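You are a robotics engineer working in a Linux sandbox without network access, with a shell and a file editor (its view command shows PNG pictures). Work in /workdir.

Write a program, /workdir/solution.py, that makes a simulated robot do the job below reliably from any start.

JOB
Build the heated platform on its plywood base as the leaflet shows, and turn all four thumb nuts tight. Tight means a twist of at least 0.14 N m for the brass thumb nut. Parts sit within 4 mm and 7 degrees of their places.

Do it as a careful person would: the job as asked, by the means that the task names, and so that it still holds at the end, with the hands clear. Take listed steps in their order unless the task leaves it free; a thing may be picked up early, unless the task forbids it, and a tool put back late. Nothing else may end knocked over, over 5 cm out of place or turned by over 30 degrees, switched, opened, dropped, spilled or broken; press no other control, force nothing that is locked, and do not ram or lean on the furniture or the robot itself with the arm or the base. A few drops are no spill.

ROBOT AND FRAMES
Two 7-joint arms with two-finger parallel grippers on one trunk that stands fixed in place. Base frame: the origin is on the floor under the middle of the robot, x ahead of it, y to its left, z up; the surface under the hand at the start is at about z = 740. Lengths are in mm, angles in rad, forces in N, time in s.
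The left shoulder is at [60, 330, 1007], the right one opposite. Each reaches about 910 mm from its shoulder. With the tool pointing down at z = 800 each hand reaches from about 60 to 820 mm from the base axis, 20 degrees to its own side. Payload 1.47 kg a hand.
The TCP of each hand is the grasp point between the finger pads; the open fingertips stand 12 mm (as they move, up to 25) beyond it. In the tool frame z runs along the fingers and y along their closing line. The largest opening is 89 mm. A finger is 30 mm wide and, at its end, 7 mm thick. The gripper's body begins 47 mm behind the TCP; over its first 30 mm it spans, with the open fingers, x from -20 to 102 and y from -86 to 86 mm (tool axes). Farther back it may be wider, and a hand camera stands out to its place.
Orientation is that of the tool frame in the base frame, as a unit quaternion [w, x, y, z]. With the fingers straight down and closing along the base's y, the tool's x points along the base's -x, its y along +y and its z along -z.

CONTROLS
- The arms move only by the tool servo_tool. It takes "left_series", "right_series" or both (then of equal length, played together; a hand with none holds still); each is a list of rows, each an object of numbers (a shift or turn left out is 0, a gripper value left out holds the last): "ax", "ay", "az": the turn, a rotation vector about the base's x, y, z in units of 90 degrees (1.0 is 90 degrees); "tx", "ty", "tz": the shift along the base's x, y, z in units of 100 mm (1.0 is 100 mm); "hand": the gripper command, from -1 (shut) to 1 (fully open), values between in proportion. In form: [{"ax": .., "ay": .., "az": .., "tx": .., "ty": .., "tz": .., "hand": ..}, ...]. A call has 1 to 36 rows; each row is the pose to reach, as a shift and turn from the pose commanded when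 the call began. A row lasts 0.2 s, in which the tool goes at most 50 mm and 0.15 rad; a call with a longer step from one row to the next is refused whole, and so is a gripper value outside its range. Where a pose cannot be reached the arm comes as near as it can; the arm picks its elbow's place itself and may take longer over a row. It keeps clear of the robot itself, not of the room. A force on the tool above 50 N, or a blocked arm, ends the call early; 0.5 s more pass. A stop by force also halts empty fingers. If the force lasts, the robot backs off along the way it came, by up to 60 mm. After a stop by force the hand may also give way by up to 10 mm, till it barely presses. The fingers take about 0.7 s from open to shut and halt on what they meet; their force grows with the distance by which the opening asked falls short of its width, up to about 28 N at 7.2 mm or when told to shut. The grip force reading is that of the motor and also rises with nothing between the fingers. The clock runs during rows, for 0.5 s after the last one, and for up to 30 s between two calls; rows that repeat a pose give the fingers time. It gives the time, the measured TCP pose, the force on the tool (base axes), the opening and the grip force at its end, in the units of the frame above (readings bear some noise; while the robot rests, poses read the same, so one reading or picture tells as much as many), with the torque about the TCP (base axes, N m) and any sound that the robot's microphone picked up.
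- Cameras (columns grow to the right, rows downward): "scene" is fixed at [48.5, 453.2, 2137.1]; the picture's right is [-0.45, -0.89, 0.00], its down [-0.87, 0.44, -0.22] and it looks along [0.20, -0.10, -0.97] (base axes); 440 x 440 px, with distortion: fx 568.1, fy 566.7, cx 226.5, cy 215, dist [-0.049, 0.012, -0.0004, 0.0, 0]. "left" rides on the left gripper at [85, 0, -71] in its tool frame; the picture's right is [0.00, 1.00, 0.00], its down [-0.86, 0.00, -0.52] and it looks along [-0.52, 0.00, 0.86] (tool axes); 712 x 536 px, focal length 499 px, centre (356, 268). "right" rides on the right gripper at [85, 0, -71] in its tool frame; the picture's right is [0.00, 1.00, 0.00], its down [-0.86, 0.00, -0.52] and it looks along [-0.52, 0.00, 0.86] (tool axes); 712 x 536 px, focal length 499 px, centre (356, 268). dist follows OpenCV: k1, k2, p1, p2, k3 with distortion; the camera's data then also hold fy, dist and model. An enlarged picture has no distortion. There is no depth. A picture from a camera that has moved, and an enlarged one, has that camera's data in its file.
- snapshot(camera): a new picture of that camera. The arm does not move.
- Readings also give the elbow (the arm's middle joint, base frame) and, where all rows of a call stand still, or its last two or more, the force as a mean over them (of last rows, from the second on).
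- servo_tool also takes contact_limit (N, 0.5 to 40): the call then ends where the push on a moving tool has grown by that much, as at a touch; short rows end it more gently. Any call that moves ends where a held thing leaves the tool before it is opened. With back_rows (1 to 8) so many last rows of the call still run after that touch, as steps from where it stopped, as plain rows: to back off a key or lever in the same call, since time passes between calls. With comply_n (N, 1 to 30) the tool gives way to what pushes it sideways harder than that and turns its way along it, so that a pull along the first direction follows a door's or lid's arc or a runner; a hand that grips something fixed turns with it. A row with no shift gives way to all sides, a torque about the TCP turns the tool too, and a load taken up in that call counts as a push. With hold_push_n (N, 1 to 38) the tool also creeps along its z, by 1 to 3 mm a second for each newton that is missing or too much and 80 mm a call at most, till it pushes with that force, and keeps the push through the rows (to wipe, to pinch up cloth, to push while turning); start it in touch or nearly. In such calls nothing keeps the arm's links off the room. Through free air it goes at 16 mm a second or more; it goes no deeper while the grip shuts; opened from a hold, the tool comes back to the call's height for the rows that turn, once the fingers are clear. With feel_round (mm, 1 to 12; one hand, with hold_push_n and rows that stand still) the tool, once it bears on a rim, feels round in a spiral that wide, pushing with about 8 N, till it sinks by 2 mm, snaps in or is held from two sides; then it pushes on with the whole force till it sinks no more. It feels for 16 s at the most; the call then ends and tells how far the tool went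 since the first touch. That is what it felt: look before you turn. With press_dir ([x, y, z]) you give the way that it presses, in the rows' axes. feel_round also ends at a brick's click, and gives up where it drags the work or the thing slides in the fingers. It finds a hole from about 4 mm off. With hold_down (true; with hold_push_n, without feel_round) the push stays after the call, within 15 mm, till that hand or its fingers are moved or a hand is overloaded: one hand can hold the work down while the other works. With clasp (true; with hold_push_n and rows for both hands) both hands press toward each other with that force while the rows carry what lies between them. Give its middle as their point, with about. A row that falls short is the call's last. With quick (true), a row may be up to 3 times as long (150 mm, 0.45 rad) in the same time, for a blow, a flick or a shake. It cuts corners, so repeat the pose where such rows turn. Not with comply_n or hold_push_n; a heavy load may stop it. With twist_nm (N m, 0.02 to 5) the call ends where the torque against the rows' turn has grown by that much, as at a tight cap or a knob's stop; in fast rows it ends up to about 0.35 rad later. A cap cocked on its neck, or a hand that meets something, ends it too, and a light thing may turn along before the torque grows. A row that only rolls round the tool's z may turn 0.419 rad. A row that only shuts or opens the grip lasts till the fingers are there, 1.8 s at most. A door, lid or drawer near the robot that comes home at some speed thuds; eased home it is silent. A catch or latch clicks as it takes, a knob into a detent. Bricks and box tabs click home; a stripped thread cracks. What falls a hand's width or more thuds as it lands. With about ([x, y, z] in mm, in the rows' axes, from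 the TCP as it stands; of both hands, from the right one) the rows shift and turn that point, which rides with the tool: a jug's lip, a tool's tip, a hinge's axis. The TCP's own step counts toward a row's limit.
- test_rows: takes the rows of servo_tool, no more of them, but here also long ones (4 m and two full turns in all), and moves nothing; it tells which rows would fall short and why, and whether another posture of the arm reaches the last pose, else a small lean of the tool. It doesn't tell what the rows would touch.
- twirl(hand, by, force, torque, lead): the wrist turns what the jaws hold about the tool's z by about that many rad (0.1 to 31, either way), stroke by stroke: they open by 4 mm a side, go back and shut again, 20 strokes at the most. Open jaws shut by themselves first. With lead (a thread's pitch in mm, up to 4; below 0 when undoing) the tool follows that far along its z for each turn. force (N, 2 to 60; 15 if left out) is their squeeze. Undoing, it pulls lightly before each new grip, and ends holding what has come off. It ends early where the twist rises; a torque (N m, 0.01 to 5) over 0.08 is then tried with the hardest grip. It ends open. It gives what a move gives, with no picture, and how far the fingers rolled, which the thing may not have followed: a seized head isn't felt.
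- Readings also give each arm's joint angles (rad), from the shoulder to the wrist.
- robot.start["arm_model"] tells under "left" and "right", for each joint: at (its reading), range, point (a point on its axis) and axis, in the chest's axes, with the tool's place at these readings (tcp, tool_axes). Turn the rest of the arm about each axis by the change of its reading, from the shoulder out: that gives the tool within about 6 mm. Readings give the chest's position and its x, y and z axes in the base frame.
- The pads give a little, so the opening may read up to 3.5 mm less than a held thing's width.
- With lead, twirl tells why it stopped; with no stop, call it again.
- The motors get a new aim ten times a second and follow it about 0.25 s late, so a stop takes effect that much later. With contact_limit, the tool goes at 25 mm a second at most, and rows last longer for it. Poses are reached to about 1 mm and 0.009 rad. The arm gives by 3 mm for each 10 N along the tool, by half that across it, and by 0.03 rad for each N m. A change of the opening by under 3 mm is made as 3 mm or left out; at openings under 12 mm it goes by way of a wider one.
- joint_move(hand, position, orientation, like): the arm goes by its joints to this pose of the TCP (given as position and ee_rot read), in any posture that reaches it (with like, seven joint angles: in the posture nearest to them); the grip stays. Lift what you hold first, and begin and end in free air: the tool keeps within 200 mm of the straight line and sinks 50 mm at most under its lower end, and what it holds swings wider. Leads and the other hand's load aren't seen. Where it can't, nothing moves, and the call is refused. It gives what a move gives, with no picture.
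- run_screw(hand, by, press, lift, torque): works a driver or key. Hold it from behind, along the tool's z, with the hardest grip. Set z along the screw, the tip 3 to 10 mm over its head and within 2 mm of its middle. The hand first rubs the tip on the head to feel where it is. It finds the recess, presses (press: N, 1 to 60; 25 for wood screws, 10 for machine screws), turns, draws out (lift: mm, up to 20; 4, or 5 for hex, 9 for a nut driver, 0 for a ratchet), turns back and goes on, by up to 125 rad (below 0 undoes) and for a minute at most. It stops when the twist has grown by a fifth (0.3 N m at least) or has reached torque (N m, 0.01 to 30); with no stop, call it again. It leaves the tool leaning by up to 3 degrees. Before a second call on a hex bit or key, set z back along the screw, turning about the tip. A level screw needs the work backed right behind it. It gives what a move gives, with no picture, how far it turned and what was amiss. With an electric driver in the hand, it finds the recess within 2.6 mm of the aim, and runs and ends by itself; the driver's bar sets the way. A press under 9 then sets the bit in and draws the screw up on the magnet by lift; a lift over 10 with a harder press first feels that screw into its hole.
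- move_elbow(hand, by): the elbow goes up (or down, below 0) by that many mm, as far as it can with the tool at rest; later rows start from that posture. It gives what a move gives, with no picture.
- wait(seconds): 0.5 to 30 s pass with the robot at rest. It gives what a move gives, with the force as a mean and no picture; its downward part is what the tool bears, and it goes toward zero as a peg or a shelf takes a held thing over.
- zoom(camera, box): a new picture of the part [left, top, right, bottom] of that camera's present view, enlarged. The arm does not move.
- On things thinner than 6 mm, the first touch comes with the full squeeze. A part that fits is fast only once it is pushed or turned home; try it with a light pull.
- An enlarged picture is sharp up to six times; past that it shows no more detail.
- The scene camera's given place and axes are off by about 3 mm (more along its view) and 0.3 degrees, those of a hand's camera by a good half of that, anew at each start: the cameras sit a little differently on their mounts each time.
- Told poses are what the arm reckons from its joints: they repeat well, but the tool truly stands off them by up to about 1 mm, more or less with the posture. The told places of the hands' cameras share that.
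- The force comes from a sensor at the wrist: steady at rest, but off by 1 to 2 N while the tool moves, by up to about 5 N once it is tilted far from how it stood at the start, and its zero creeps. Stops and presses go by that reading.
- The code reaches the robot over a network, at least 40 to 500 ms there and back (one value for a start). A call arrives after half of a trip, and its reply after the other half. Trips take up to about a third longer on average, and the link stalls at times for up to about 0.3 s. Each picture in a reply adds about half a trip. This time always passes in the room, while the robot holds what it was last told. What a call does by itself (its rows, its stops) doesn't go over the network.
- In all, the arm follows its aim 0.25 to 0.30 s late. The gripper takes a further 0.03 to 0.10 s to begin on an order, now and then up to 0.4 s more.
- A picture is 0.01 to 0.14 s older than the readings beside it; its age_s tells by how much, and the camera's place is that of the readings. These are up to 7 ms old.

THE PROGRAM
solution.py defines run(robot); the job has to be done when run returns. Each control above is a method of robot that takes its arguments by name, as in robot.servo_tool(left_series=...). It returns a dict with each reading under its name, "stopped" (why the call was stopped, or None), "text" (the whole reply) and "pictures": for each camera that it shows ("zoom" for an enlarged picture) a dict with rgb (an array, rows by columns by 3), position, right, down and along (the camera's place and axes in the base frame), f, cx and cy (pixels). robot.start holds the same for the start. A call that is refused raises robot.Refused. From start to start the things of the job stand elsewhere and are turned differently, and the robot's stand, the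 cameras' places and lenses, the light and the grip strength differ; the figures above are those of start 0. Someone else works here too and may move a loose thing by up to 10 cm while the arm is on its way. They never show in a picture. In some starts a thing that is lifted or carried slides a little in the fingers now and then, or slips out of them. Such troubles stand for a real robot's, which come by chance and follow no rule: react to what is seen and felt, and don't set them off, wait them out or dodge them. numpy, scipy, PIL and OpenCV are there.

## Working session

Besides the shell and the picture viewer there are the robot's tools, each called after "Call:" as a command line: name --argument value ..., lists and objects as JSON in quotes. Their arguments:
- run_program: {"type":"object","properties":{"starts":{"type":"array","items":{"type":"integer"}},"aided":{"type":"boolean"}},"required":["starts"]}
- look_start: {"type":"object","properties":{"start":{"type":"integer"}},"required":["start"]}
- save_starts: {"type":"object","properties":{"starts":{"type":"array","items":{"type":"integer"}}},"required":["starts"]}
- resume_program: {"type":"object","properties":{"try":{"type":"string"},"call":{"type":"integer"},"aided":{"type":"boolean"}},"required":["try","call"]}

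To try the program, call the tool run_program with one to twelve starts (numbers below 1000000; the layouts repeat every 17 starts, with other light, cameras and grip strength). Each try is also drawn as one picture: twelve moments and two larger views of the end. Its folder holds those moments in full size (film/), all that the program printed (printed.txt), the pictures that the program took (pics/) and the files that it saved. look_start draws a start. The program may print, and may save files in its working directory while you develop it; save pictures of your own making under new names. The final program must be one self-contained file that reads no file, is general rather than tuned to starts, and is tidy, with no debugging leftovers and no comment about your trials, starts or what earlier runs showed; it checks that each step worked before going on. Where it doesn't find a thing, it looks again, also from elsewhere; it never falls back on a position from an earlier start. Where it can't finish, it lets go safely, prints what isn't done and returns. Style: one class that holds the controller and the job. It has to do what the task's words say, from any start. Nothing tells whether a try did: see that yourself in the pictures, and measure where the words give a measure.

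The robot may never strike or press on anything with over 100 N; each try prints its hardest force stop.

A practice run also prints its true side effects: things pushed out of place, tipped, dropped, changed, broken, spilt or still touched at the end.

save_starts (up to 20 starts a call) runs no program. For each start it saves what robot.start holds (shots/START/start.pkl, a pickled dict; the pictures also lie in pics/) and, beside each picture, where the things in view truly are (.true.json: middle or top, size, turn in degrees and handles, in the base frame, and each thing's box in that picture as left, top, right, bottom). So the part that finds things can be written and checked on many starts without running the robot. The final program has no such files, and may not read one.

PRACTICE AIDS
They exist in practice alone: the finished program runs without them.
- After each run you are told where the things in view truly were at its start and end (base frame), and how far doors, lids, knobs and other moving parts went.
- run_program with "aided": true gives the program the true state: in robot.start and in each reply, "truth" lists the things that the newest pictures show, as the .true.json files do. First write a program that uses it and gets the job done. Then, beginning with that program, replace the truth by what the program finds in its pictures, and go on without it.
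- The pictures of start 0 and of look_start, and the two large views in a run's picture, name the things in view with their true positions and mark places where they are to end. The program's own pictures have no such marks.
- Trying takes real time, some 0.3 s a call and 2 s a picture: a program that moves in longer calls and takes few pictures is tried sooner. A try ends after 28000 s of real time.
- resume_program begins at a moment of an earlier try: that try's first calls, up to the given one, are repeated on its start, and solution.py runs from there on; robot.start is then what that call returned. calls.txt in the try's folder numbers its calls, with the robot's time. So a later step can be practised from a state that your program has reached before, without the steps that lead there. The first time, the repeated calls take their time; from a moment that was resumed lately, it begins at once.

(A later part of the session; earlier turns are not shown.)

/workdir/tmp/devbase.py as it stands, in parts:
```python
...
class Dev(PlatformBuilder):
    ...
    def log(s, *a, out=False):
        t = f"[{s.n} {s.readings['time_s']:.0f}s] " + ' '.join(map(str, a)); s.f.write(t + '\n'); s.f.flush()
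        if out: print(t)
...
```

```bash
cd /workdir && sed -n '9,400p' runs/010_start3/log.txt | grep -v STATE | sed 's/ h9.00//; s/  */ /g; s/the force on the tool changed.*/STOP/' | cut -c1-260 | head -175
```

```text
[10 23s] choose wall [631.36 652.92 758.99] direct left cost 2.1 w 5 open [15.0, 13.0] tool [-0. 0. 31.47] r[ 0. 180. 0.] tilts [0, 0] 0.2cpu
[11 42s] l 12r [ 121.65 398.91 -154.56] h-0.66 19.3s -> [631.4 653.4 830.4] F [-0.2 -0.2 0. ] T [ 0.03 -0.03 0. ] o 14.8 0.0 
[12 42s] inspect wall [631. 650.76 758.84] r[ -0.11 0.17 -89.87] d[-0.37 -2.15 -0.15] r[0.08 0. 0.11] [0.85] truth platform wall [-0.02 1.24 0.41] yaw -90.0 tilt 0
[13 45s] l 9r [ -0.44 -2.32 -40.14] {'contact_limit': 7} 3.0s -> [631.1 650.7 790.3] F [0.1 0.2 0. ] T [-0.04 0.01 0. ] o 14.8 0.0 
[14 46s] l 1r [0. 0. 0.] h-1.00 1.2s -> [631.1 650.6 790.5] F [ 0. 0.3 -0.1] T [-0.04 -0.01 0. ] o 4.8 18.8 
[15 48s] l 3r [ 0. 0. 12.] {'contact_limit': 15} 1.3s -> [631.1 651.3 801.9] F [-0.4 0. -0.1] T [ 0. -0.05 0. ] o 4.8 18.7 
[16 50s] l 9r [ -46.14 -247.18 55.65] 2.6s -> [585. 403.1 857.6] F [-0.4 0.1 -0.1] T [-0.03 -0.05 0. ] o 4.8 18.5 
[17 50s] measure hold d[ 1.22 -0.12 -0.02] r[ 0.04 -0.05 0.06] base d[ 0.03 -0.64 0.91] r[ 0.16 0.14 -0.05] [0.95 0.96 0.91 0.92] in base [-1.63 61.54 66.72] r[-0.23 -0.31 0.17] truth platform wall [0.26 0.67 1.08] yaw -90.0 tilt 0
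[18 52s] l 5r [ 0.2 -1.99 -53.51] 2.3s -> [585.7 401.3 805.1] F [-0.1 0.1 0.2] T [-0.02 -0.03 0.01] o 4.8 18.5 
[19 52s] measure hold d[ 0.23 -0.08 -0.25] r[0.08 0.39 0.01] base d[0.26 0.29 1.09] r[-0.09 -0.15 -0.02] [0.95 0.95 0.96 0.96] in base [ 0.15 62.21 13.22] r[-0.2 0.6 0.2] truth platform wall [-0.48 0.13 -0.68] yaw -90.0 tilt 0
[20 54s] l 2r [0.11 0.34 0.89] 1.6s -> [585.9 402.1 805.6] F [ 0. 0.1 -0.2] T [-0.03 0. 0.01] o 4.8 19.1 
[21 56s] l 7r [ -0.09 -0.05 -14.74] {'contact_limit': 5} 2.2s -> [585.1 401.8 790.7] F [ 0.2 -0.2 0.5] T [0.05 0.02 0. ] o 4.8 18.2 
[21 56s] lower left -1.19 d[-0.28 0.01 -1.19] r[-0.05 -0.03 0.16]
[22 56s] measure hold d[ 0.07 -0.07 -0.3 ] r[0.1 0.02 0.04] base d[ 0.29 0.53 -0.28] r[-0.04 -0.01 0.14] [0.96 0.98 0.95 0.83] in base [ 0.62 61.33 -0.62] r[-0.15 0.04 -0. ] truth platform wall [ 0.11 -0.19 0.44] yaw -90.0 tilt 0
[22 56s] fits True d[-0.66 -0.62 -0.62] r[ 0.04 0.15 -0. ]
[23 58s] l 1r [0. 0. 0.] h-0.71 1.7s -> [585. 401.9 790.7] F [ 0.1 -0.1 -0.1] T [0. 0.02 0.01] o 12.8 0.0 
[24 59s] l 3r [-0.1 0.19 40. ] 1.4s -> [584.8 401.6 830.4] F [-0.3 0.3 0.2] T [-0.05 -0.04 0. ] o 12.8 0.2 
[25 59s] inspect wall [584.93 399.06 759.33] r[ 0.13 0.17 -89.63] d[ 0.02 -4.12 -0.47] r[ 0.16 -0.04 0.16] [0.85] truth platform wall [ 0.07 3.96 -0.08] yaw -90.0 tilt 0
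[25 59s] fits False d[-0.61 -4.75 -1.09] r[0.18 0.04 0.14]
[25 59s] TROUBLE wall it did not stay in its seat
[25 59s] choose wall [584.93 399.06 759.33] direct left cost 1.8 w 5 open [15.0, 13.0] tool [-0. 0. 31.47] r[ 0. 180. 0.] tilts [0, 0] 0.8cpu
[26 62s] l 3r [-0.32 -3.17 0.11] h-0.66 2.6s -> [584.8 398.9 830.7] F [0. 0.1 0. ] T [-0.03 -0.01 0.01] o 15.9 0.0 
[27 62s] inspect wall [585.08 399.53 759.81] r[ -0.03 0.12 -89.6 ] d[0.15 0.46 0.48] r[-0.14 0.07 0.03] [0.9] truth platform wall [-0.09 3.48 -0.56] yaw -90.0 tilt 0
[28 65s] l 9r [ 0.2 0.66 -39.5 ] {'contact_limit': 7} 3.0s -> [585.1 399.3 790.6] F [0.1 0. 0.1] T [-0.01 0.01 0.01] o 15.9 0.0 
[29 66s] l 1r [0. 0. 0.] h-1.00 1.3s -> [585.1 399.2 790.7] F [-0.3 0.1 0. ] T [-0.02 -0.01 0. ] o 4.8 18.9 
[30 68s] l 3r [ 0. 0. 12.] {'contact_limit': 15} 1.4s -> [585.2 399.2 803.4] F [-0.2 0.1 -0.1] T [-0.03 -0.03 0. ] o 4.8 18.7 
[31 69s] l 4r [ 0.4 4.31 54.02] 1.5s -> [585.8 403.6 857.4] F [0.1 0.2 0. ] T [-0.03 0.01 0. ] o 4.8 18.9 
[32 69s] measure hold d[ 1.87 -0.13 1.51] r[0.11 0.32 0.06] base d[-0.41 -0.59 -0.51] r[ 0.14 0.15 -0.08] [0.73 0.89 0.85 0.93] in base [-2.7 62.32 65.34] r[-0.12 0.15 0.21] truth platform wall [0.39 2.38 1.14] yaw -90.0 tilt 0
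[33 71s] l 5r [ -0.3 -2.61 -51.77] 2.3s -> [585. 401.4 805.7] F [-0.1 0. 0.1] T [-0.04 -0.03 0.02] o 4.8 18.5 
[34 71s] measure hold d[ 2.03 -0.09 -1.49] r[ 0.06 -0.23 0.02] base d[ 0.08 -0.04 0.35] r[-0.07 -0.11 -0.04] [0.88 0.93 0.92 0.98] in base [-2.28 61.6 14.64] r[-0.06 -0.34 0.22] truth platform wall [ 0.18 -0.35 -0.62] yaw -90.0 tilt 0
[35 73s] l 2r [ 0.13 -2.24 -1.04] 1.7s -> [584.9 398.9 804.7] F [-0.1 0. -0.2] T [-0.01 -0.01 0.01] o 4.8 18.2 
[36 76s] l 7r [ 0.07 0.01 -14.73] {'contact_limit': 5} 2.5s -> [584.8 398.8 790.7] F [-0.1 0. 0.2] T [-0.02 -0.03 0.01] o 4.8 18.4 stopped in row 7 (left hand): STOP
[36 76s] lower left -0.34 d[-0.56 -0.16 -0.34] r[ 0.01 -0.32 0.13]
[37 76s] measure hold d[ 0.07 -0.17 -0.28] r[0.39 0.01 0.03] base d[0.04 0.24 0.24] r[ 0.01 -0.17 0.08] [0.96 0.97 0.96 0.88] in base [ 0.38 61.36 -0.47] r[-0.28 0.08 0.09] truth platform wall [0.37 0.02 0.07] yaw -90.0 tilt 0
[37 76s] fits True d[-0.63 -0.38 -0.47] r[0.08 0.28 0.09]
[38 77s] l 1r [0. 0. 0.] h-0.71 1.8s -> [584.8 398.8 790.6] F [-0.1 0.1 0. ] T [-0.02 -0.02 0.01] o 12.8 0.0 
[39 79s] l 3r [-0.34 -0. 40. ] 1.4s -> [585.5 399.1 830.6] F [-0.2 -0.2 -0.2] T [ 0.01 -0.04 0. ] o 12.8 0.2 
[40 79s] inspect wall [584.85 402.98 759.99] r[ -0.01 0.22 -89.59] d[ 0.21 0.02 -0.18] r[0.03 0.07 0.19] [0.98] truth platform wall [ 0.13 0.03 -0.74] yaw -90.0 tilt 0
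[40 79s] fits True d[-0.39 -0.4 -0.65] r[0.04 0.3 0.21]
[40 79s] INSTALL wall [ 0. 62. 0.] True 56s real 127
[40 79s] choose wall [630.68 128.35 759.14] direct left cost 2.0 w 5 open [15.0, 13.0] tool [-0. 0. 31.47] r[180. 0. 0.] tilts [0, 0] 0.3cpu
[41 82s] l 8r [ 46.49 -270.49 -0.09] h-0.66 3.2s -> [631.8 127.6 831.7] F [0.1 0.1 0.4] T [-0.04 0.01 0.01] o 15.9 0.1 
[42 82s] inspect wall [630.86 125.27 759.37] r[ 0.12 0.13 90.13] d[ 0.18 -3.07 0.23] r[-0.03 -0.06 0.15] [0.87] truth platform wall [ 0.12 2.73 -0.12] yaw -90.0 tilt 0
[43 85s] l 9r [ -0.45 -2.67 -40.34] {'contact_limit': 7} 2.9s -> [631.1 126.6 790.2] F [-0.2 0.1 0. ] T [-0.03 -0.02 0.01] o 15.9 0.1 
[44 86s] l 1r [0. 0. 0.] h-1.00 1.2s -> [632. 125.7 790.4] F [-0.2 0.4 0.5] T [-0.06 -0.02 0.03] o 4.8 19.3 
[45 87s] l 3r [ 0. 0. 12.] {'contact_limit': 15} 1.3s -> [631.3 126. 802.1] F [-0.1 0. -0.2] T [-0.01 0. 0.01] o 4.8 18.6 
[46 90s] l 10r [-169.78 277.62 54.64] 2.8s -> [461.4 403.5 856.6] F [ 0. 0.1 -0.4] T [-0.03 0. 0.01] o 4.8 18.8 
[47 90s] measure hold d[ 2.99 -0.12 2.97] r[0.17 0.92 0.03] base d[-0.46 0.4 -0.7 ] r[ 0.1 0.1 -0.09] [0.78 0.79 0.93 0.83] in base [ -2.03 -61.59 63.07] r[ 1.43 0.75 179.88] truth platform wall [-0.19 -0.12 3.45] yaw -90.0 tilt 0
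[48 92s] l 5r [ -0.47 -0.9 -50.11] 2.3s -> [461.1 402.3 806.7] F [-0.2 0.4 -0.2] T [-0.06 -0.02 0.02] o 4.8 18.8 
[49 92s] measure hold d[ 0.01 -0.18 -0.55] r[ 0.3 -0.21 0.06] base d[ 0.33 -0.38 -0.68] r[-0.24 0.06 0.09] [0.96 0.98 0.98 0.78] in base [ -0.52 -62.16 14.31] r[ -0.07 0.29 179.73] truth platform wall [0.01 0.48 2.83] yaw -90.0 tilt 1
[50 94s] l 2r [ 0.28 -0.5 -1.06] 1.7s -> [461.8 401.6 805.4] F [0.1 0. 0. ] T [-0.02 0. 0.01] o 4.8 18.5 
[51 96s] l 7r [ -0.16 0.03 -14.58] {'contact_limit': 5} 2.1s -> [460.9 401.9 791.3] F [-0.4 -0.3 0.6] T [ 0.03 -0.01 0. ] o 5.2 18.7 
[51 96s] lower left -1.09 d[-0.26 0.16 -1.09] r[0.11 0.15 0.12]
[52 96s] measure hold d[ 0.09 -0.11 -0.58] r[0.22 0.02 0.09] base d[-0.14 0.08 0.29] r[0.22 0.17 0.01] [0.98 0.97 0.99 0.92] in base [ -0.2 -62.35 -0.99] r[ 0.25 -0.41 -179.91] truth platform wall [ 0.31 -0.24 1.65] yaw -90.0 tilt 1
[52 96s] fits True d[-0.35 0.21 -0.98] r[-0.16 0.26 0.09]
[53 98s] l 1r [0. 0. 0.] h-0.71 1.9s -> [460.9 401.9 791.3] F [-0.1 0.1 0.1] T [-0.02 -0.02 0.01] o 12.8 0.0 
[54 100s] l 3r [-0.33 0.53 40. ] 1.3s -> [461.4 402.5 831.6] F [-0.4 0.2 -0.2] T [-0.03 -0.05 0. ] o 12.8 0.1 
[55 100s] inspect wall [460.94 401.33 758.57] r[ 0.34 0.1 90.44] d[ 0.27 -1.95 -0.03] r[ 0.08 -0.1 0.21] [0.96] truth platform wall [0.03 1.69 0.68] yaw -90.0 tilt 0
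[55 100s] fits True d[-0.04 -1.71 -1.01] r[-0.01 0.11 0.23]
[55 100s] INSTALL wall [ 0. -62. 0.] True 21s real 165
[55 100s] choose bearing block [553.29 607.57 760.09] direct left cost 2.2 w 13 open [23.0, 19.0] tool [-0. 0. 18.86] r[ 0. 180. 0.] tilts [0, 0] 0.2cpu
[56 104s] l 13r [ 92.45 205.35 -12.23] h-0.48 4.1s -> [552.9 607.6 818.4] F [-0.4 0.3 -0.2] T [-0.05 -0.05 0.01] o 22.8 0.0 
[57 104s] inspect bearing block [553.29 607.05 760.53] r[ 0.02 -0.01 -1.54] d[ 0. -0.52 0.44] r[ 0.07 0.01 -1.06] [1.] truth bearing block [-0.29 -0.05 0.47] yaw -2.0 tilt 0
[58 107s] l 9r [ 0.09 -0.57 -39.44] {'contact_limit': 7} 3.0s -> [553.7 606.9 779.5] F [-0.1 0.1 -0.1] T [-0.01 -0.01 0.01] o 22.8 0.0 
[59 108s] l 1r [0. 0. 0.] h-1.00 1.3s -> [553.5 607. 779.4] F [-0.2 0. -0.1] T [ 0. -0.03 0.01] o 13.2 20.2 
[60 109s] l 3r [ 0. 0. 12.] {'contact_limit': 15} 1.3s -> [553.5 606.9 791.3] F [0. 0.1 0. ] T [-0.03 0. -0.01] o 13.2 20.4 
[61 113s] l 14r [ 31.53 -131.65 56.62] 3.6s -> [584.5 475.5 847.7] F [0. 0.2 0. ] T [-0.04 0. 0. ] o 12.8 19.7 
[63 113s] measure hold d[-0.46 -0. -0.33] r[ 0.05 0.13 -0. ] base d[ 0.27 -0.07 -0.08] r[-0.03 -0.07 -0.07] [0.97 0.97 0.97 0.82] in base [-72.33 61.29 69.68] r[-0.04 0.16 0.44] truth bearing block [-0.47 0.49 0.94] yaw -90.0 tilt 0
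[64 115s] l 3r [ 0.36 -0.07 -29.93] 2.3s -> [585.2 475.6 818. ] F [0.3 0.3 0. ] T [-0.05 0.04 0.01] o 12.8 20.0 
[66 115s] measure hold d[0.01 0.02 0.01] r[ 0. 0.08 -0.04] base d[-0.12 0.03 0.21] r[-0.19 -0.01 -0.04] [0.96 0.96 0.96 0.94] in base [-72.25 62.13 39.99] r[-0.08 0.44 -0. ] truth bearing block [-0.18 0.38 0.65] yaw -90.0 tilt 0
[67 118s] l 2r [-0.12 0.08 -0.01] 2.4s -> [585. 475.7 818.4] F [ 0.1 0.2 -0.2] T [-0.03 0. 0. ] o 12.8 20.2 
[68 121s] l 12r [ 0. -0.04 -26.67] {'contact_limit': 5} 3.5s -> [585.8 475.7 794.2] F [-0.1 -0.1 0.9] T [0. 0. 0.] o 12.8 19.8 stopped in row 12 (left hand): STOP
[68 121s] lower left 1.59 d[0.79 0.23 1.59] r[ 0.11 -0.03 -0.07]
[69 138s] l 2r [0. 0. 0.] {'hold_push_n': 9, 'feel_round': 2.5, 'press_dir': [0, 0, -1]} 17.3s -> [586.1 474.8 794.1] F [1.9 4.2 6. ] T [ 0.04 -0.03 0.01] o 12.8 19.4 
[69 138s] TEXT left joints allow a turn about the tool's z of: [5.061, -2.443] | the left tool went since the first touch: [0.2, -0.9, 0.1]
[70 140s] l 2r [ 0. 0. -2.69] {'contact_limit': 5} 1.5s -> [586.1 475.1 794.3] F [-0.3 0.3 0.7] T [-0.02 -0.03 0. ] o 12.8 19.8 stopped in row 2 (left hand): STOP
[70 140s] lower left 1.69 d[0. 0.3 1.69] r[-0.05 0.13 0.9 ]
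[71 157s] l 2r [0. 0. 0.] {'hold_push_n': 9, 'feel_round': 2.5, 'press_dir': [0, 0, -1]} 17.3s -> [586.5 475.4 793.9] F [ 0.4 -0.3 5.5] T [-0.04 0.03 0. ] o 13.2 19.5 
[71 157s] TEXT left joints allow a turn about the tool's z of: [5.061, -2.443] | the left tool went since the first touch: [-0.2, 0.2, 0.0]
[73 157s] measure hold d[ 0.34 -0.01 -0.36] r[ 0.02 0.2 -0.02] base d[ 1.14 -0.53 -0.42] r[ 0.07 -0.09 -0.18] [0.95 0.95 0.95 0.87] in base [-73.04 62.2 16.48] r[ 0.1 0.19 -0.13] truth bearing block [-0.57 0.36 0.4 ] yaw -90.0 tilt 0
[73 157s] fits False d[0.21 1.04 1.88] r[ 0.19 -0.11 -0.13]
[74 160s] l 6r [ 0. 0. 27.11] {'contact_limit': 25} 3.1s -> [584.5 475.3 816.4] F [ 0. 0.2 -0.2] T [-0.03 0.01 0. ] o 12.8 20.1 
[76 160s] measure hold d[-0.29 -0.03 0.23] r[ 0.06 -0.19 0.05] base d[-0.5 0.46 0.4 ] r[-0.07 0.11 0.22] [0.92 0.91 0.91 0.91] in base [-71.88 60.72 38.56] r[-0.38 -0.03 0.83] truth bearing block [-0.37 -0.22 0.12] yaw -89.0 tilt 1
[77 162s] l 2r [-0.88 -0.01 -3.17] 2.2s -> [584. 475.3 813.3] F [-0.3 0.2 -0.6] T [-0.03 -0.04 0. ] o 12.8 19.8 
[78 166s] l 11r [ 0.84 0.05 -24.24] {'contact_limit': 5} 3.1s -> [585.2 475.1 794.1] F [0. 0.2 0.5] T [-0.02 0. 0. ] o 12.8 20.0 stopped in row 11 (left hand): STOP
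[78 166s] lower left 1.66 d[-0.42 -0.29 1.66] r[-0.04 0.36 0.83]
[79 183s] l 2r [0. 0. 0.] {'hold_push_n': 9, 'feel_round': 2.5, 'press_dir': [0, 0, -1]} 17.3s -> [586.7 476.1 793.9] F [-0.8 -0.1 5.8] T [-0.06 0.01 0. ] o 13.2 19.9 
[79 183s] TEXT left joints allow a turn about the tool's z of: [5.061, -2.443] | the left tool went since the first touch: [0.9, 0.9, 0.1]
[80 184s] l 2r [ 0. 0. -2.66] {'contact_limit': 5} 1.1s -> [586.7 476. 793.8] F [-2.6 -0.3 9.4] T [-0.04 0.03 -0.04] o 13.2 19.8 
[80 184s] lower left 1.36 d[ 0. -0.1 1.36] r[0.12 0.03 0.75]
[81 201s] l 2r [0. 0. 0.] {'hold_push_n': 9, 'feel_round': 2.5, 'press_dir': [0, 0, -1]} 17.0s -> [580.7 475.3 794.1] F [ 6.2 -2.4 5.6] T [-0.08 -0.18 0.01] o 12.8 19.3 
[81 201s] TEXT left joints allow a turn about the tool's z of: [5.061, -2.443] | the left tool went since the first touch: [-5.9, -0.8, 0.2]
[83 201s] measure hold d[ 0.42 0.07 -0.37] r[-0.29 0.18 0.05] base d[-0.56 -0.5 -0.49] r[ 0.06 -0.04 0.75] [0.97 0.97 0.97 1. ] in base [-72.23 59.41 17.01] r[2.6 0.54 0.3 ] truth bearing block [-0.5 0.2 0.03] yaw -89.0 tilt 3
[83 201s] fits False d[-2.59 0.18 2.42] r[ 0.57 -2.58 0.28]
[84 204s] l 6r [ 0. 0. 26.74] {'contact_limit': 25} 3.1s -> [575.1 477.1 814.6] F [-0.1 0. -0.2] T [-0.01 -0.01 -0.01] o 13.2 19.4 
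[86 204s] measure hold d[-0.44 -0.05 0.37] r[-0.22 -0.29 0.06] base d[0.02 0.54 0.75] r[-0.08 -0.09 0.11] [0.97 0.97 0.97 0.9 ] in base [-72.99 53.61 36.4 ] r[1.7 0.35 0.29] truth bearing block [-0.53 -0.16 -0.09] yaw -89.0 tilt 2
[87 206s] l 2r [ 3.36 1.05 -2.63] 2.4s -> [578.6 478.4 812. ] F [0.3 0.4 0. ] T [-0.07 0.05 0. ] o 13.2 20.0 
[88 209s] l 10r [ 2.84 -1.07 -23.37] {'contact_limit': 5} 2.3s -> [580.1 478.3 801.4] F [0.1 0.3 1.3] T [-0.06 -0.05 0.01] o 12.8 20.1 stopped in row 8 (left hand): STOP
[88 209s] lower left 8.59 d[-3.96 1.95 8.59] r[-0.05 0.87 0.19]
[89 226s] l 2r [0. 0. 0.] {'hold_push_n': 9, 'feel_round': 2.5, 'press_dir': [0, 0, -1]} 17.3s -> [583.2 477.6 794. ] F [ 0.8 -1.2 8.2] T [ 0.05 -0.02 0.01] o 13.2 19.9 
[89 226s] TEXT left joints allow a turn about the tool's z of: [5.061, -2.269] | the left tool went since the first touch: [2.8, -1.1, -6.7]
[90 227s] l 1r [ 0. 0. -2.39] {'contact_limit': 5} 0.9s -> [583.5 477.6 793.8] F [-0.7 -2. 12.2] T [0.01 0.07 0. ] o 13.2 20.1 
[90 227s] lower left 0.99 d[0.3 0. 0.99] r[-0.44 0.14 1.16]
[92 227s] measure hold d[ 0.43 0.07 -0.94] r[ 0.08 -5.81 -0. ] base d[-0.25 -0.09 -0.77] r[ 0.09 0.02 -0.15] [0.8 0.97 0.87 1. ] in base [-73.99 61.57 17.21] r[-0.05 -5.81 1.26] truth bearing block [-0.43 0.01 -0.22] yaw -88.0 tilt 6
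[92 227s] fits False d[-0.48 1.95 2.61] r[-5.94 0.02 1.33]
[93 230s] l 6r [ 0. 0. 29.6] {'contact_limit': 25} 3.2s -> [579.9 478.5 815.4] F [-0.2 0.4 -0.6] T [-0.05 -0.01 0.01] o 13.2 19.9 
[95 230s] measure hold d[-0.14 -0.05 0.14] r[ 0.21 0.06 -0.13] base d[-0.06 0.23 0.52] r[-0.08 0.06 0.12] [0.93 0.9 0.89 0.92] in base [-74.35 57.94 38.31] r[-0.71 -5.83 1.5 ] truth bearing block [0.38 0.31 0.32] yaw -88.0 tilt 6
[96 232s] l 2r [ 0.56 -3.22 -4.23] 2.1s -> [581.6 475.4 811.6] F [ 0.2 0.2 -0.2] T [-0.03 0.04 0.01] o 13.2 20.2 
[98 232s] measure hold d[-0.02 0. 0.03] r[ 0.03 -0.02 -0.04] base d[ 0.19 0.04 -0.01] r[ 0.11 -0.04 -0.04] [0.91 0.91 0.91 0.94] in base [-73. 59.37 34.41] r[-0.72 -0.36 1.52] truth bearing block [-0.29 -0.3 0.04] yaw -88.0 tilt 1
[99 235s] l 2r [ 1.33 -0.58 3. ] 2.4s -> [582.9 475. 814.1] F [ 0. -0.1 -0.6] T [0.03 0.01 0. ] o 13.2 20.1 
[100 238s] l 11r [ 0.39 -0.24 -25.48] {'contact_limit': 5} 3.1s -> [583.4 474.6 793.2] F [0.1 0. 0.6] T [0.01 0.02 0.01] o 13.2 19.7 stopped in row 11 (left hand): STOP
[100 238s] lower left 1.41 d[-0.57 0.26 1.41] r[-0.24 -0.05 0.47]
[101 255s] l 2r [0. 0. 0.] {'hold_push_n': 9, 'feel_round': 2.5, 'press_dir': [0, 0, -1]} 17.3s -> [584.5 474.9 792.9] F [-1.2 -1.1 7.7] T [0.02 0.05 0. ] o 12.8 20.0 
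[101 255s] TEXT left joints allow a turn about the tool's z of: [5.061, -2.269] | the left tool went since the first touch: [0.3, 0.3, 0.0]
[102 256s] l 1r [ 0. 0. -2.31] {'contact_limit': 5} 0.9s -> [584.8 474.9 792.8] F [-1. -1. 10.6] T [ 0.02 0.05 -0.05] o 12.8 20.1 
[102 256s] lower left 1.01 d[0.3 0. 1.01] r[-0.08 -0.23 0.86]
[103 264s] l 2r [0. 0. 0.] {'hold_push_n': 9, 'feel_round': 2.5, 'press_dir': [0, 0, -1]} 7.6s -> [581.9 474.8 793.7] F [1. 0.2 0. ] T [ 0. -0.09 0.01] o 12.8 19.7 stopped in row 2 (left hand): it sank and bears again, or is
[103 264s] TEXT left joints allow a turn about the tool's z of: [5.061, -2.269] | the left tool went since the first touch: [-2.8, -0.3, 0.6] | stopped in row 2 (left hand): it sank and bears again, or is held from two sides; the commanded pose is now the meas
[105 264s] measure hold d[-0.05 0.01 -0.05] r[-0.04 -0.11 -0.07] base d[ 0.21 -0.23 -0.47] r[-0.03 0. 0.05] [0.96 0.87 0.95 1. ] in base [-72.58 60.18 17.06] r[ 1.32 -0.21 0.17] truth bearing block [-0.26 0.27 -0.11] yaw -89.0 tilt 1
[105 264s] fits False d[-1.83 0.55 2.47] r[-0.19 -1.33 0.17]
[106 267s] l 6r [ 0. 0. 26.49] {'contact_limit': 25} 3.2s -> [581.5 474.5 819.9] F [ 0.3 0.1 -0.2] T [0. 0.05 0.01] o 12.8 20.2 
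[106 267s] TROUBLE bearing block it does not go in
[107 269s] l 6r [ 0. 0. 26.6] {'contact_limit': 25} 2.0s -> [581.5 474.6 846. ] F [ 0.3 0.2 -0.5] T [-0.02 0.05 0.01] o 12.8 20.2 
[108 272s] l 10r [-101.66 -331.81 -43.94] 3.5s -> [480. 143.4 802.4] F [ 0. 0.1 -0.2] T [-0.01 0.01 0.01] o 12.8 19.8 
[109 275s] l 15r [ 0.13 -0.21 -33.97] {'contact_limit': 3} 3.2s -> [480.4 143.7 778.5] F [-0.3 -0.1 0.3] T [ 0.02 -0.02 0.01] o 12.8 20.2 stopped in row 13 (left hand): STOP
[109 275s] lower left 8.65 d[0.16 0.71 8.65] r[-0.08 0.08 0. ]
[110 277s] l 1r [0. 0. 0.] h-0.44 2.0s -> [479.7 142.6 778.5] F [-0.3 0. -0.4] T [ 0.01 -0.03 0.01] o 24.4 0.0 
[111 279s] l 3r [-0.7 -3.79 39.81] 1.3s -> [479.6 138.6 817.9] F [ 0. 0.3 -0.3] T [-0.03 0. 0. ] o 24.4 0.1 
[111 279s] choose bearing block [392.88 625.29 760.09] direct left cost 2.1 w 13 open [23.0, 19.0] tool [-0. 0. 18.86] r[ 0. 180. 0.] tilts [0, 0] 0.3cpu
[112 282s] l 13r [-86.81 485.43 0.63] h-0.48 3.8s -> [391.6 624.8 818.1] F [ 0. 0.2 -0.1] T [-0.04 0. 0.02] o 24.4 0.1 
[113 282s] inspect bearing block [392.87 625.6 760.46] r[0.03 0.02 0.11] d[-0.01 0.31 0.38] r[ 0.08 0.01 -0.07] [0.99] truth bearing block [ 0.13 -0.6 0.54] yaw 0.0 tilt 0
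[114 286s] l 9r [ 0.66 0.53 -39.18] {'contact_limit': 7} 3.0s -> [392.9 625.1 779. ] F [-0.1 0.2 0. ] T [-0.03 -0.01 0.01] o 24.4 0.1 
[115 287s] l 1r [0. 0. 0.] h-1.00 1.1s -> [392.8 625.1 779.1] F [-0.3 0.3 0.1] T [-0.04 -0.04 0.01] o 13.2 20.2 
[116 288s] l 3r [ 0. 0. 12.] {'contact_limit': 15} 1.4s -> [392.8 624.6 791.1] F [-0.2 0.4 -0.4] T [-0.06 -0.02 0.01] o 13.2 20.0 
[117 292s] l 14r [ 191.21 -149.41 56.21] 3.5s -> [584.1 474.8 847.5] F [ 0. 0.4 -0.1] T [-0.06 0. 0.02] o 13.2 19.7 
[119 292s] measure hold d[-0.76 0.02 -0.28] r[-0.18 0.41 -0.06] base d[-0.15 0.14 0.2 ] r[0.14 0.02 0.02] [0.95 0.95 0.95 0.84] in base [-69.92 62.12 69.86] r[0.12 0.4 0.06] truth bearing block [-0.1 -0.1 0.76] yaw -89.0 tilt 0
[120 294s] l 3r [ -0.14 1.45 -29.88] 2.7s -> [583.7 477.1 817.8] F [0. 0.2 0.2] T [-0.04 0. 0.01] o 13.2 19.6 
[122 294s] measure hold d[-0.09 -0.01 0.08] r[-0.08 0.04 -0.03] base d[-0.08 0.18 0.52] r[-0.22 0.04 -0.03] [0.94 0.94 0.94 0.89] in base [-71.65 61.72 39.88] r[0.06 0.3 0.11] truth bearing block [ 0.37 -0.2 0.54] yaw -89.0 tilt 0
[123 297s] l 2r [0.08 0.39 0.23] 2.4s -> [583.6 477. 817.8] F [0.1 0.3 0. ] T [-0.04 0.01 0.01] o 13.2 19.5 
[124 300s] l 12r [ 0.09 0.12 -26.57] {'contact_limit': 5} 3.5s -> [584.7 477.4 793.8] F [-0.4 0. 0.8] T [-0.01 -0.02 0.01] o 13.2 19.7 stopped in row 12 (left hand): STOP
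[124 300s] lower left 1.28 d[ 0.74 -0.11 1.28] r[ 0.21 -0.16 0.02]
[125 308s] l 2r [0. 0. 0.] {'hold_push_n': 9, 'feel_round': 2.5, 'press_dir': [0, 0, -1]} 7.4s -> [582. 476.1 793.7] F [1.9 0.1 0.2] T [-0.02 -0.03 0.04] o 13.2 19.8 stopped in row 2 (left hand): it sank and bears again, or is
[125 308s] TEXT left joints allow a turn about the tool's z of: [5.061, -2.443] | the left tool went since the first touch: [-3.0, -1.2, 0.4] | stopped in row 2 (left hand): it sank and bears again, or is held from two sides; the commanded pose is now the meas
[126 308s] l 1r [ 0. 0. -2.38] {'contact_limit': 5} 0.9s -> [582.4 476.2 793.7] F [3.1 0.5 2.8] T [-0.02 -0.06 0.02] o 13.2 20.5 
[126 308s] lower left 1.18 d[0.4 0.1 1.18] r[-0.11 -0.33 0.02]
[127 326s] l 2r [0. 0. 0.] {'hold_push_n': 9, 'feel_round': 2.5, 'press_dir': [0, 0, -1]} 17.1s -> [586. 475.9 793.3] F [-7. -1.6 10.1] T [-0.15 0.18 -0.01] o 12.8 20.3 
[127 326s] TEXT left joints allow a turn about the tool's z of: [5.061, -2.443] | the left tool went since the first touch: [3.5, -0.3, -0.1]
[129 326s] measure hold d[ 0.5 -0.04 -0.48] r[0.27 0.16 0.02] base d[-0.26 -1.42 -0.56] r[ 0.1 -0.1 -0.43] [0.96 0.96 0.95 1. ] in base [-72.84 63.57 16.17] r[-0.87 0.22 -0.36] truth bearing block [0.29 0.54 0.56] yaw -90.0 tilt 1
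[129 326s] fits True d[1.56 0.85 1.57] r[ 0.21 0.87 -0.37]
[130 329s] l 1r [0. 0. 0.] h-0.57 3.4s -> [585.1 476.1 793.2] F [ 0. 0.3 -0.2] T [-0.05 0.01 0.01] o 18.4 0.0 
[131 330s] l 3r [ 0.68 0.34 39.99] 1.4s -> [588.1 476.9 829.8] F [-0.1 0.3 -0.3] T [-0.05 0. 0.01] o 18.4 0.1 
[132 330s] inspect bearing block [583.96 475.36 775.48] r[ -0.56 0.68 -89.93] d[-1.7 -0.06 0.04] r[-0.06 -0.19 -0. ] [1.] truth bearing block [ 0.04 -0.36 0.52] yaw -90.0 tilt 0
[132 330s] fits True d[-0.19 0.75 1.61] r[ 0.05 0.82 -0.46]
[132 330s] INSTALL bearing block [-72. 62. 14.6] True 231s real 994
[132 330s] choose bearing block [422.79 675.45 760.07] direct left cost 2.1 w 13 open [23.0, 19.0] tool [-0. 0. 18.86] r[180. 0. 0.] tilts [0, 0] 0.3cpu
[133 334s] l 8r [-163.83 199.22 -14.36] h-0.48 3.9s -> [425.4 674.8 815.6] F [-0.1 0.1 -0.2] T [-0.02 -0.01 0.02] o 22.4 0.1 
[134 334s] inspect bearing block [422.87 675.09 760.68] r[ 0.03 0.03 60.23] d[ 0.07 -0.37 0.61] r[ 0.02 -0.01 0.49] [1.] truth bearing block [ 0.13 -0.09 0.32] yaw -120.0 tilt 0
[135 338s] l 9r [ -1.29 -0.04 -37.65] {'contact_limit': 7} 3.8s -> [423.4 676. 777.5] F [ 0. -0.1 0.1] T [0.01 0.01 0.02] o 22.4 0.1 
[136 339s] l 1r [0. 0. 0.] h-1.00 1.1s -> [423.4 676. 777.4] F [-0.1 0.1 0.1] T [-0.02 0. 0.02] o 12.8 19.9 
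[137 340s] l 3r [ 0. 0. 12.] {'contact_limit': 15} 1.3s -> [423.4 675.6 789.7] F [ 0.2 0.2 -0.1] T [-0.04 0.03 0.01] o 12.8 19.1 
[138 344s] l 11r [ 162.59 -344.48 54.28] 3.7s -> [585.1 332. 843.7] F [ 0.2 0.3 -0.4] T [-0.04 0.03 0.01] o 12.8 19.9 
[140 344s] measure hold d[ 0.13 -0.05 -0.09] r[0.12 0.12 0.02] base d[-0.51 0.56 0.58] r[ 0.16 0.15 -0.11] [0.95 0.95 0.93 0.79] in base [71.78 62.2 67.55] r[ 0.1 0.66 -179.6 ] truth bearing block [-0.19 -0.07 1.03] yaw -89.0 tilt 0
[141 347s] l 3r [ -0.42 0.82 -28.91] 2.7s -> [585.6 333.5 815. ] F [0.2 0.2 0.1] T [-0.03 0.03 0.01] o 12.8 19.4 
[143 347s] measure hold d[-0.06 0.05 0.06] r[0.01 0.03 0.02] base d[0.47 1.26 0.29] r[-0.45 0.17 0.17] [0.96 0.96 0.96 0.73] in base [72.09 61.91 38.13] r[ -1.1 0.34 -179.84] truth bearing block [-0.63 -0.59 0.79] yaw -89.0 tilt 0
[144 350s] l 2r [0.52 1.31 1.04] 3.1s -> [586. 332.8 816.3] F [ 0. 0.3 -0.1] T [-0.04 0.01 0.01] o 12.8 19.7 
[145 353s] l 12r [ -0.09 0.22 -26.46] {'contact_limit': 5} 3.4s -> [586.3 333.2 792.4] F [-0.3 -0.6 0.7] T [-0.03 0.01 0.02] o 12.8 20.1 stopped in row 12 (left hand): STOP
[145 353s] lower left 0.94 d[ 0.66 -0.49 0.94] r[ 0.01 -0.39 0.01]
[147 353s] measure hold d[ 0.54 -0.09 -0.46] r[0.14 0.09 0.03] base d[-0.09 -0.68 -0.2 ] r[ 0.27 -0.26 0.07] [0.89 0.89 0.89 0.78] in base [71.28 62.74 16.25] r[ 0.26 -0.11 -179.92] truth bearing block [-0.27 -0.63 -0.08] yaw -89.0 tilt 0
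[147 353s] fits True d[0.73 0.73 1.65] r[-0.16 0.07 0.08]
[148 356s] l 1r [0. 0. 0.] h-0.57 2.6s -> [586.3 333.1 792.4] F [ 0. 0.3 -0.2] T [-0.04 0.01 0.02] o 19.6 0.2 
[149 357s] l 3r [-0.17 0.28 40. ] 1.4s -> [585.2 333.6 831.4] F [-0.3 0.2 -0.2] T [-0.04 -0.03 0.01] o 19.6 0.0 
[150 357s] inspect bearing block [585.87 332.48 775.61] r[ 0. 0.08 91.02] d[-0.41 -0.15 -0.47] r[0.11 0.02 0.44] [0.99] truth bearing block [ 0.13 -0.48 0.39] yaw -89.0 tilt 0
[150 357s] fits True d[0.34 0.58 1.18] r[-0.06 0.02 0.35]
[150 357s] INSTALL bearing block [72. 62. 14.6] True 27s real 1062
[151 361s] l 12r [-326.43 246.52 167.6 ] 3.7s -> [258.7 579.7 999.5] F [0.2 0.3 0.1] T [-0.04 0.03 0.02] o 19.6 0.0 
```

```bash
cd /workdir && cat > lg <<'E'
#!/bin/bash
# lg run from to [all]
awk -v a=$2 -v b=$3 '{n=substr($1,2)+0; if(n>=a&&n<=b)print}' runs/$1/log.txt | grep -v STATE | { if [ -z "$4" ]; then grep -v -E '^\[[0-9]+ [0-9]+s\]      [lr] [0-9]+r .*[0-9] $'; else cat; fi; } | sed -E 's/ h9.00//; s/ +/ /g; s/\[ /[/g; s/ \]/]/g; s/\(left hand\): //; s/the force on the tool changed.*//; s/left joints allow[^|]*\|//; s/truth [a-z ]+\[/tr[/; s/.contact_limit.: /cl/; s/ T \[[^]]*\]//' | cut -c1-${W:-230}
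E
chmod +x lg; ./lg 010_start8 11 135 | grep -v -E 'hold_push|TEXT' | head -75
```

```text
[12 45s] inspect wall [630.65 452.26 759.23] r[-0.19 -0.02 -89.94] d[-0.57 0.67 0.25] r[-0.05 -0.03 0.02] [0.98] tr[0.34 -0.28 0.02] yaw -90.0 tilt 0
[17 53s] measure hold d[-0.09 -0.01 -0.13] r[0.08 0.11 -0.09] base d[-0.18 0.29 1.08] r[0. -0.09 -0.03] [0.97 0.97 0.97 0.78] in base [0.17 -61.68 66.76] r[-0.38 -0.07 -0.02] tr[-0.11 0.14 0.59] yaw -90.0 tilt 0
[19 55s] measure hold d[0.06 -0.04 -0.13] r[0.02 0.05 -0.] base d[0.05 0.24 -0.32] r[0.01 0.03 0.07] [1. 1. 1. 0.84] in base [0.09 -62.12 13.69] r[0.05 -0.04 -0.06] tr[0.24 -0.1 0.96] yaw -90.0 tilt 0
[21 59s] lower left -0.51 d[0.34 -0.37 -0.51] r[0.06 -0.08 -0.05]
[22 59s] measure hold d[0.04 -0.01 -0.09] r[-0.03 0.06 -0.] base d[0.13 -0.32 -0.24] r[0.1 0.11 -0.05] [0.98 0.98 0.98 0.92] in base [0.08 -61.78 -0.31] r[0.17 -0.07 0.01] tr[-0.24 0.16 0.07] yaw -90.0 tilt 0
[22 59s] fits True d[0.22 -0.08 -0.31] r[-0.07 -0.17 0.01]
[25 62s] inspect wall [461.11 203.34 759.7] r[0.05 -0.08 -89.89] d[-0.17 0.44 0.52] r[-0.16 0.08 0.01] [0.98] tr[-0.09 -0.34 -0.45] yaw -90.0 tilt 0
[25 62s] fits True d[0.07 0.42 0.21] r[-0.13 -0.13 0.02]
[25 62s] INSTALL wall [0. -62. 0.] True 40s real 101
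[25 62s] choose bearing block [487.69 410. 760.04] direct left cost 2.3 w 13 open [23.0, 19.0] tool [-0. 0. 18.86] r[180. 0. 0.] tilts [0, 0] 0.2cpu
[27 65s] inspect bearing block [487.79 410.21 760.82] r[-0.02 -0.01 25.97] d[0.1 0.21 0.78] r[-0.08 0.02 0.34] [1.] tr[0.21 -0.21 0.18] yaw -154.0 tilt 0
[33 73s] measure hold d[-0.16 0.01 -0.17] r[0.01 0.15 0.03] base d[-0.3 0.24 0.57] r[-0.17 -0.22 0.01] [0.98 0.98 0.98 0.98] in base [-70.96 -61.28 69.44] r[0.71 0.21 179.74] tr[-0.12 0.82 0.81] yaw -90.0 tilt 1
[36 75s] measure hold d[-0.03 -0.04 0.02] r[0.16 -0.06 0.04] base d[0.2 0.24 -0.03] r[0.02 0.06 -0.05] [0.95 0.95 0.95 1.] in base [-70.97 -62.41 39.96] r[-0.05 0.17 -179.78] tr[-0.39 0.56 0.22] yaw -90.0 tilt 0
[38 81s] l 12r [-0.1 0.04 -26.63] {cl5} 3.5s -> [461.4 275.6 794.3] F [-0.4 -0.2 0.7] o 13.3 27.6 stopped in row 12 
[38 81s] lower left 1.26 d[0.6 -0.23 1.26] r[0.04 -0.14 0.28]
[40 99s] l 1r [0. 0. -2.06] {cl5} 1.1s -> [460.5 274.1 794.3] F [1.1 0.8 0.1] o 13.3 28.1 stopped in row 1 
[40 99s] lower left 1.26 d[-0.9 0. 1.26] r[-0.04 -0.22 0.19]
[43 117s] measure hold d[0.45 -0.01 -0.37] r[0.02 0.29 -0.04] base d[0.84 -0.21 -0.31] r[0.06 0.07 -0.06] [0.95 0.96 0.92 0.85] in base [-71.32 -60.78 15.99] r[0.51 0.17 179.69] tr[0.01 -0.61 0.35] yaw -90.0 tilt 0
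[43 117s] fits True d[1.22 -0.68 1.39] r[0.33 0.1 -0.31]
[46 121s] inspect bearing block [462.78 274.25 776.05] r[0.21 -0.15 89.74] d[-0.2 -0.35 0.4] r[-0.07 -0.07 0.1] [0.97] tr[-0.78 -0.25 -0.05] yaw -90.0 tilt 0
[46 121s] fits True d[1.01 -1.04 1.79] r[0.2 0.06 -0.26]
[46 121s] INSTALL bearing block [-72. -62. 14.6] True 59s real 302
[46 121s] choose bearing block [571.82 389.04 760.02] direct left cost 2.2 w 13 open [23.0, 19.0] tool [-0. 0. 28.94] r[180. 0. 0.] tilts [0, 0] 0.2cpu
[48 125s] inspect bearing block [571.28 388.93 760.66] r[-0.05 0.03 0.71] d[-0.54 -0.12 0.64] r[-0.08 0.03 -0.08] [1.] tr[0.72 0.07 0.34] yaw -179.0 tilt 0
[54 134s] measure hold d[0.29 0.16 -0.03] r[-0.63 0.39 0.51] base d[-0.21 -0.23 0.18] r[0.04 0.07 0.] [0.81 0.8 0.8 0.9] in base [72.18 -61.3 68.49] r[-0.62 -0.25 0.14] tr[-0.31 0.19 0.71] yaw 91.0 tilt 3
[57 136s] measure hold d[0.2 -0.01 -0.21] r[-0.55 -0.02 0.28] base d[0.01 -0.12 -0.07] r[-0.06 -0.07 -0.] [0.85 0.85 0.84 0.91] in base [72.56 -61.85 39.87] r[-0.9 0.17 -0.1] tr[0.3 -0.38 0.4] yaw 91.0 tilt 3
[59 142s] l 12r [0.03 -0.06 -26.52] {cl5} 3.4s -> [462. 129.5 803.8] F [-0.4 -0.1 1.2] o 13.3 28.0 stopped in row 12 
[59 142s] lower left 1.27 d[0.88 -0.65 1.27] r[0.02 -0.01 0.35]
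[61 160s] l 1r [0. 0. -2.37] {cl5} 1.2s -> [462. 128.6 803.9] F [0.5 1.8 1.7] o 13.3 28.0 stopped in row 1 
[61 160s] lower left 1.37 d[-0.5 0. 1.37] r[0.19 -0.17 0.19]
[64 177s] measure hold d[0.05 -0.07 -0.13] r[-0.01 -0.3 -0.19] base d[0.08 0.34 -0.09] r[0.03 -0.09 0.14] [0.97 0.97 0.97 0.84] in base [71.2 -61.02 16.03] r[0.22 -0.37 -0.91] tr[0.23 0.07 0.47] yaw 90.0 tilt 0
[64 177s] fits True d[0.89 0.73 1.43] r[-0.52 -0.05 -0.89]
[67 181s] inspect bearing block [462.88 132.52 775.74] r[-0.22 -0.35 -90.19] d[0.18 0.66 0.22] r[0.11 0.1 0.49] [0.99] tr[0.12 -0.52 0.26] yaw 90.0 tilt 0
[67 181s] fits True d[1.08 1.39 1.64] r[-0.4 0.03 -0.33]
[67 181s] INSTALL bearing block [72. -62. 14.6] True 60s real 495
[67 181s] choose motor [540.31 -98.84 748.99] direct left cost 2.1 w 70 open [80.0, 76.0] tool [0. 7. 26.53] r[180. 0. 0.] tilts [0, 0] 0.3cpu
[70 188s] l joint_move {'position': [546.640415571929, -95.74470685139424, 913.2293265493261], 'like': [0.7187536290225924, 0.7631718640626374, 0.0, 1.3795514128865034, 0.0009869920846406724, 0.9981673999708441, -0.406783351495717
[72 190s] inspect motor [539.22 -96.85 749.29] r[5.13 6.67 -64.38] d[-1.09 1.98 0.3] r[7.55 2.75 -0.06] [0.67 0.63 0.44 0.63 0.4 0.35 0.36 0.79 0.74 0.8 0.8] tr[1.17 0.06 0.43] yaw -64.0 tilt 0
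[78 200s] measure hold d[-2.91 0.59 5.79] r[-0.27 8.19 0.71] base d[0.2 1.05 0.21] r[-0.05 0.15 -0.08] [0.48 0.62 0.57 0.81] in base [99.38 36.58 51.43] r[0.09 -7.91 -0.42] tr[-0.06 -5.08 5.49] yaw -89.0 tilt 8
[81 203s] measure hold d[0.63 0.06 -0.68] r[-0.09 -0.98 -0.06] base d[0.29 -0.42 0.34] r[0.08 0. 0.03] [0.61 0.65 0.64 0.96] in base [101.66 37.89 10.15] r[-0.16 0.83 0.] tr[0.25 -5.07 3.45] yaw -89.0 tilt 1
[83 207s] l 5r [-0.04 -0.16 -11.02] {cl5} 2.0s -> [570.3 96.8 791.4] F [-0.1 -0.3 0.3] o 71.0 27.3 stopped in row 5 
[83 207s] lower left 0.24 d[0.49 -0.02 0.24] r[0.01 -0.01 0.01]
[85 207s] measure hold d[0.05 0.07 -0.24] r[0. -0.81 -0.04] base d[-0.14 -0.04 -0.59] r[-0.09 -0.01 -0.03] [0.64 0.65 0.66 0.74] in base [101.67 38.66 0.87] r[0.07 0.85 0.04] tr[-0.25 -4.03 4.11] yaw -89.0 tilt 1
[85 207s] fits True d[0.66 -0.07 0.87] r[0.85 -0.06 0.04]
[88 211s] inspect motor [561.91 105.73 761.37] r[9.46 7.54 -90.45] d[-0.8 3.46 0.81] r[9.91 -1.24 -0.9] [0.7 0.69 0.7 0.57 0.33 0.33 0.42 0.64 0.73 0.76 0.66] tr[1.93 -0.76 0.43] yaw -89.0 tilt 11
[88 211s] fits False d[-0.18 3.42 1.7] r[10.83 -1.25 -0.8]
[88 211s] TROUBLE motor it did not stay in its seat
[88 211s] choose motor [561.91 105.73 761.37] direct left cost 2.0 w 70 open [80.0, 76.0] tool [0. 7. 27.98] r[180. 0. 0.] tilts [11, 0] 0.2cpu
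[90 214s] inspect motor [561.9 105.6 761.45] r[9.4 7.57 -90.33] d[-0.01 -0.13 0.08] r[-0.02 0.05 0.12] [0.71 0.55 0.67 0.37 0.42 0.46 0.42 0.68 0.67 0.74 0.71] tr[1.93 -0.65 0.35] yaw -89.0 tilt 11
[96 223s] measure hold d[1.76 0.54 4.85] r[-0.02 24.57 0.29] base d[-0.94 0.27 0.87] r[-0.11 0.23 -0.19] [0.36 0.62 0.61 0.62] in base [103.5 38.38 52.7] r[0.78 -24.23 -0.] tr[0.19 -4.01 5.69] yaw -89.0 tilt 22
[99 227s] measure hold d[0.85 0.12 -0.61] r[0.02 1.47 0.18] base d[0.32 -0.36 -0.26] r[0.24 -0.27 -0.47] [0.65 0.58 0.64 0.83] in base [102.23 38.73 10.82] r[-0.33 -1.94 0.26] tr[-0.61 -5.58 2.81] yaw -89.0 tilt 3
[101 231s] l 5r [0.06 0.07 -11.16] {cl5} 1.6s -> [567.2 90.6 792.9] F [0. -1.4 0.2] o 71.0 27.1 stopped in row 5 
[101 231s] lower left 2.93 d[-0.65 -0. 2.93] r[0.11 0.13 -0.09]
[103 249s] l 2r [0. 0. -3.33] {cl5} 1.4s -> [566.3 87.4 792.2] F [0.4 -1.5 0.7] o 71.0 27.3 stopped in row 2 
[103 249s] lower left 2.23 d[-0.7 0.7 2.23] r[-0.15 -0.64 -0.02]
[106 266s] measure hold d[0.23 -0.02 -0.19] r[0.04 0.35 -0.05] base d[-0.43 0.32 -0.33] r[-0.02 0.06 0.08] [0.64 0.66 0.61 0.94] in base [107.36 34.72 2.25] r[0.49 -0.54 -1.24] tr[-0.06 -5.35 2.63] yaw -90.0 tilt 4
[106 266s] fits False d[-3.33 -5.73 2.24] r[-0.55 -0.49 -1.24]
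[109 269s] measure hold d[0.05 0.03 -0.02] r[0.02 0.04 0.05] base d[-0.04 -0.23 0.48] r[-0.02 -0.05 0.03] [0.64 0.6 0.63 0.89] in base [103.36 32.86 7.62] r[0.08 -0.2 -0.28] tr[-0.35 -5.18 2.75] yaw -89.0 tilt 4
[111 273s] l 4r [0.45 -2.15 -8.48] {cl5} 1.4s -> [566.6 93.4 792.7] F [-0.2 -1.7 0.8] o 71.0 27.8 stopped in row 4 
[111 273s] lower left 2.66 d[-1.06 2.44 2.66] r[0.26 0.44 1.02]
[113 291s] lower left -2.74 d[0. 0.2 -2.74] r[0.01 -0.18 -0.21]
[115 291s] measure hold d[1.17 0.22 -0.98] r[0.2 0.44 0.28] base d[-0.2 0.32 -0.53] r[-0.03 0.04 0.2] [0.62 0.62 0.6 0.87] in base [98. 38.35 -1.92] r[0.25 -0.46 -0.72] tr[-0.01 -5.01 2.77] yaw -89.0 tilt 5
[115 291s] fits False d[0.37 3.6 -1.91] r[-0.46 -0.25 -0.72]
[118 294s] measure hold d[0.23 0.01 -0.13] r[0.07 0.25 0.21] base d[-0.52 0.29 0.37] r[0.03 0.02 0.1] [0.64 0.64 0.65 0.88] in base [95.4 36.94 7.26] r[0.19 -0.28 -0.93] tr[0.72 -3.89 2.28] yaw -89.0 tilt 5
[120 298s] l 4r [0.36 -2.04 -8.1] {cl5} 1.5s -> [568.2 96.4 788.7] F [1.9 0.3 0.] o 71.0 27.1 stopped in row 4 
[120 298s] lower left -0.66 d[0.31 3.12 -0.66] r[0.48 -0.27 -0.34]
[122 298s] measure hold d[0.78 0.13 -0.65] r[0.09 -0.18 -0.15] base d[0.28 -0.2 -0.22] r[-0.04 0.01 0.] [0.65 0.65 0.65 0.79] in base [98.97 38.09 -0.24] r[0.4 0.72 -0.35] tr[0.36 -2.94 1.92] yaw -89.0 tilt 6
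[122 298s] fits False d[0.1 2.63 -0.24] r[0.72 -0.39 -0.35]
[125 300s] measure hold d[1.01 0.29 -0.88] r[-0.02 0.11 0.18] base d[-0.08 -0.14 -0.28] r[-0.05 -0.06 -0.05] [0.67 0.64 0.64 0.82] in base [100.67 36.36 13.64] r[-0.11 0.28 0.03] tr[1.15 -2.25 2.26] yaw -88.0 tilt 5
[127 304s] l 5r [0.77 0.26 -11.45] {cl5} 1.6s -> [567.8 94.5 792.2] F [0.2 -1.4 0.1] o 71.0 27.0 stopped in row 5 
[127 304s] lower left 3.68 d[-0.59 -0.79 3.68] r[-0.29 0.22 0.03]
[129 310s] lower left -0.92 d[0.1 0.1 -0.92] r[0.04 0.35 -0.52]
[131 310s] measure hold d[3.53 0.31 -2.56] r[0.14 6.78 -0.3] base d[-0.14 0.21 0.2] r[0.06 0.04 0.19] [0.64 0.72 0.72 0.83] in base [104.64 37.6 -0.25] r[-0. -6.79 -0.44] tr[1.73 0.56 1.17] yaw -89.0 tilt 5
[131 310s] fits False d[-0.39 -3.04 -0.25] r[-6.78 -0.01 -0.44]
[132 313s] TROUBLE motor it does not go in
```

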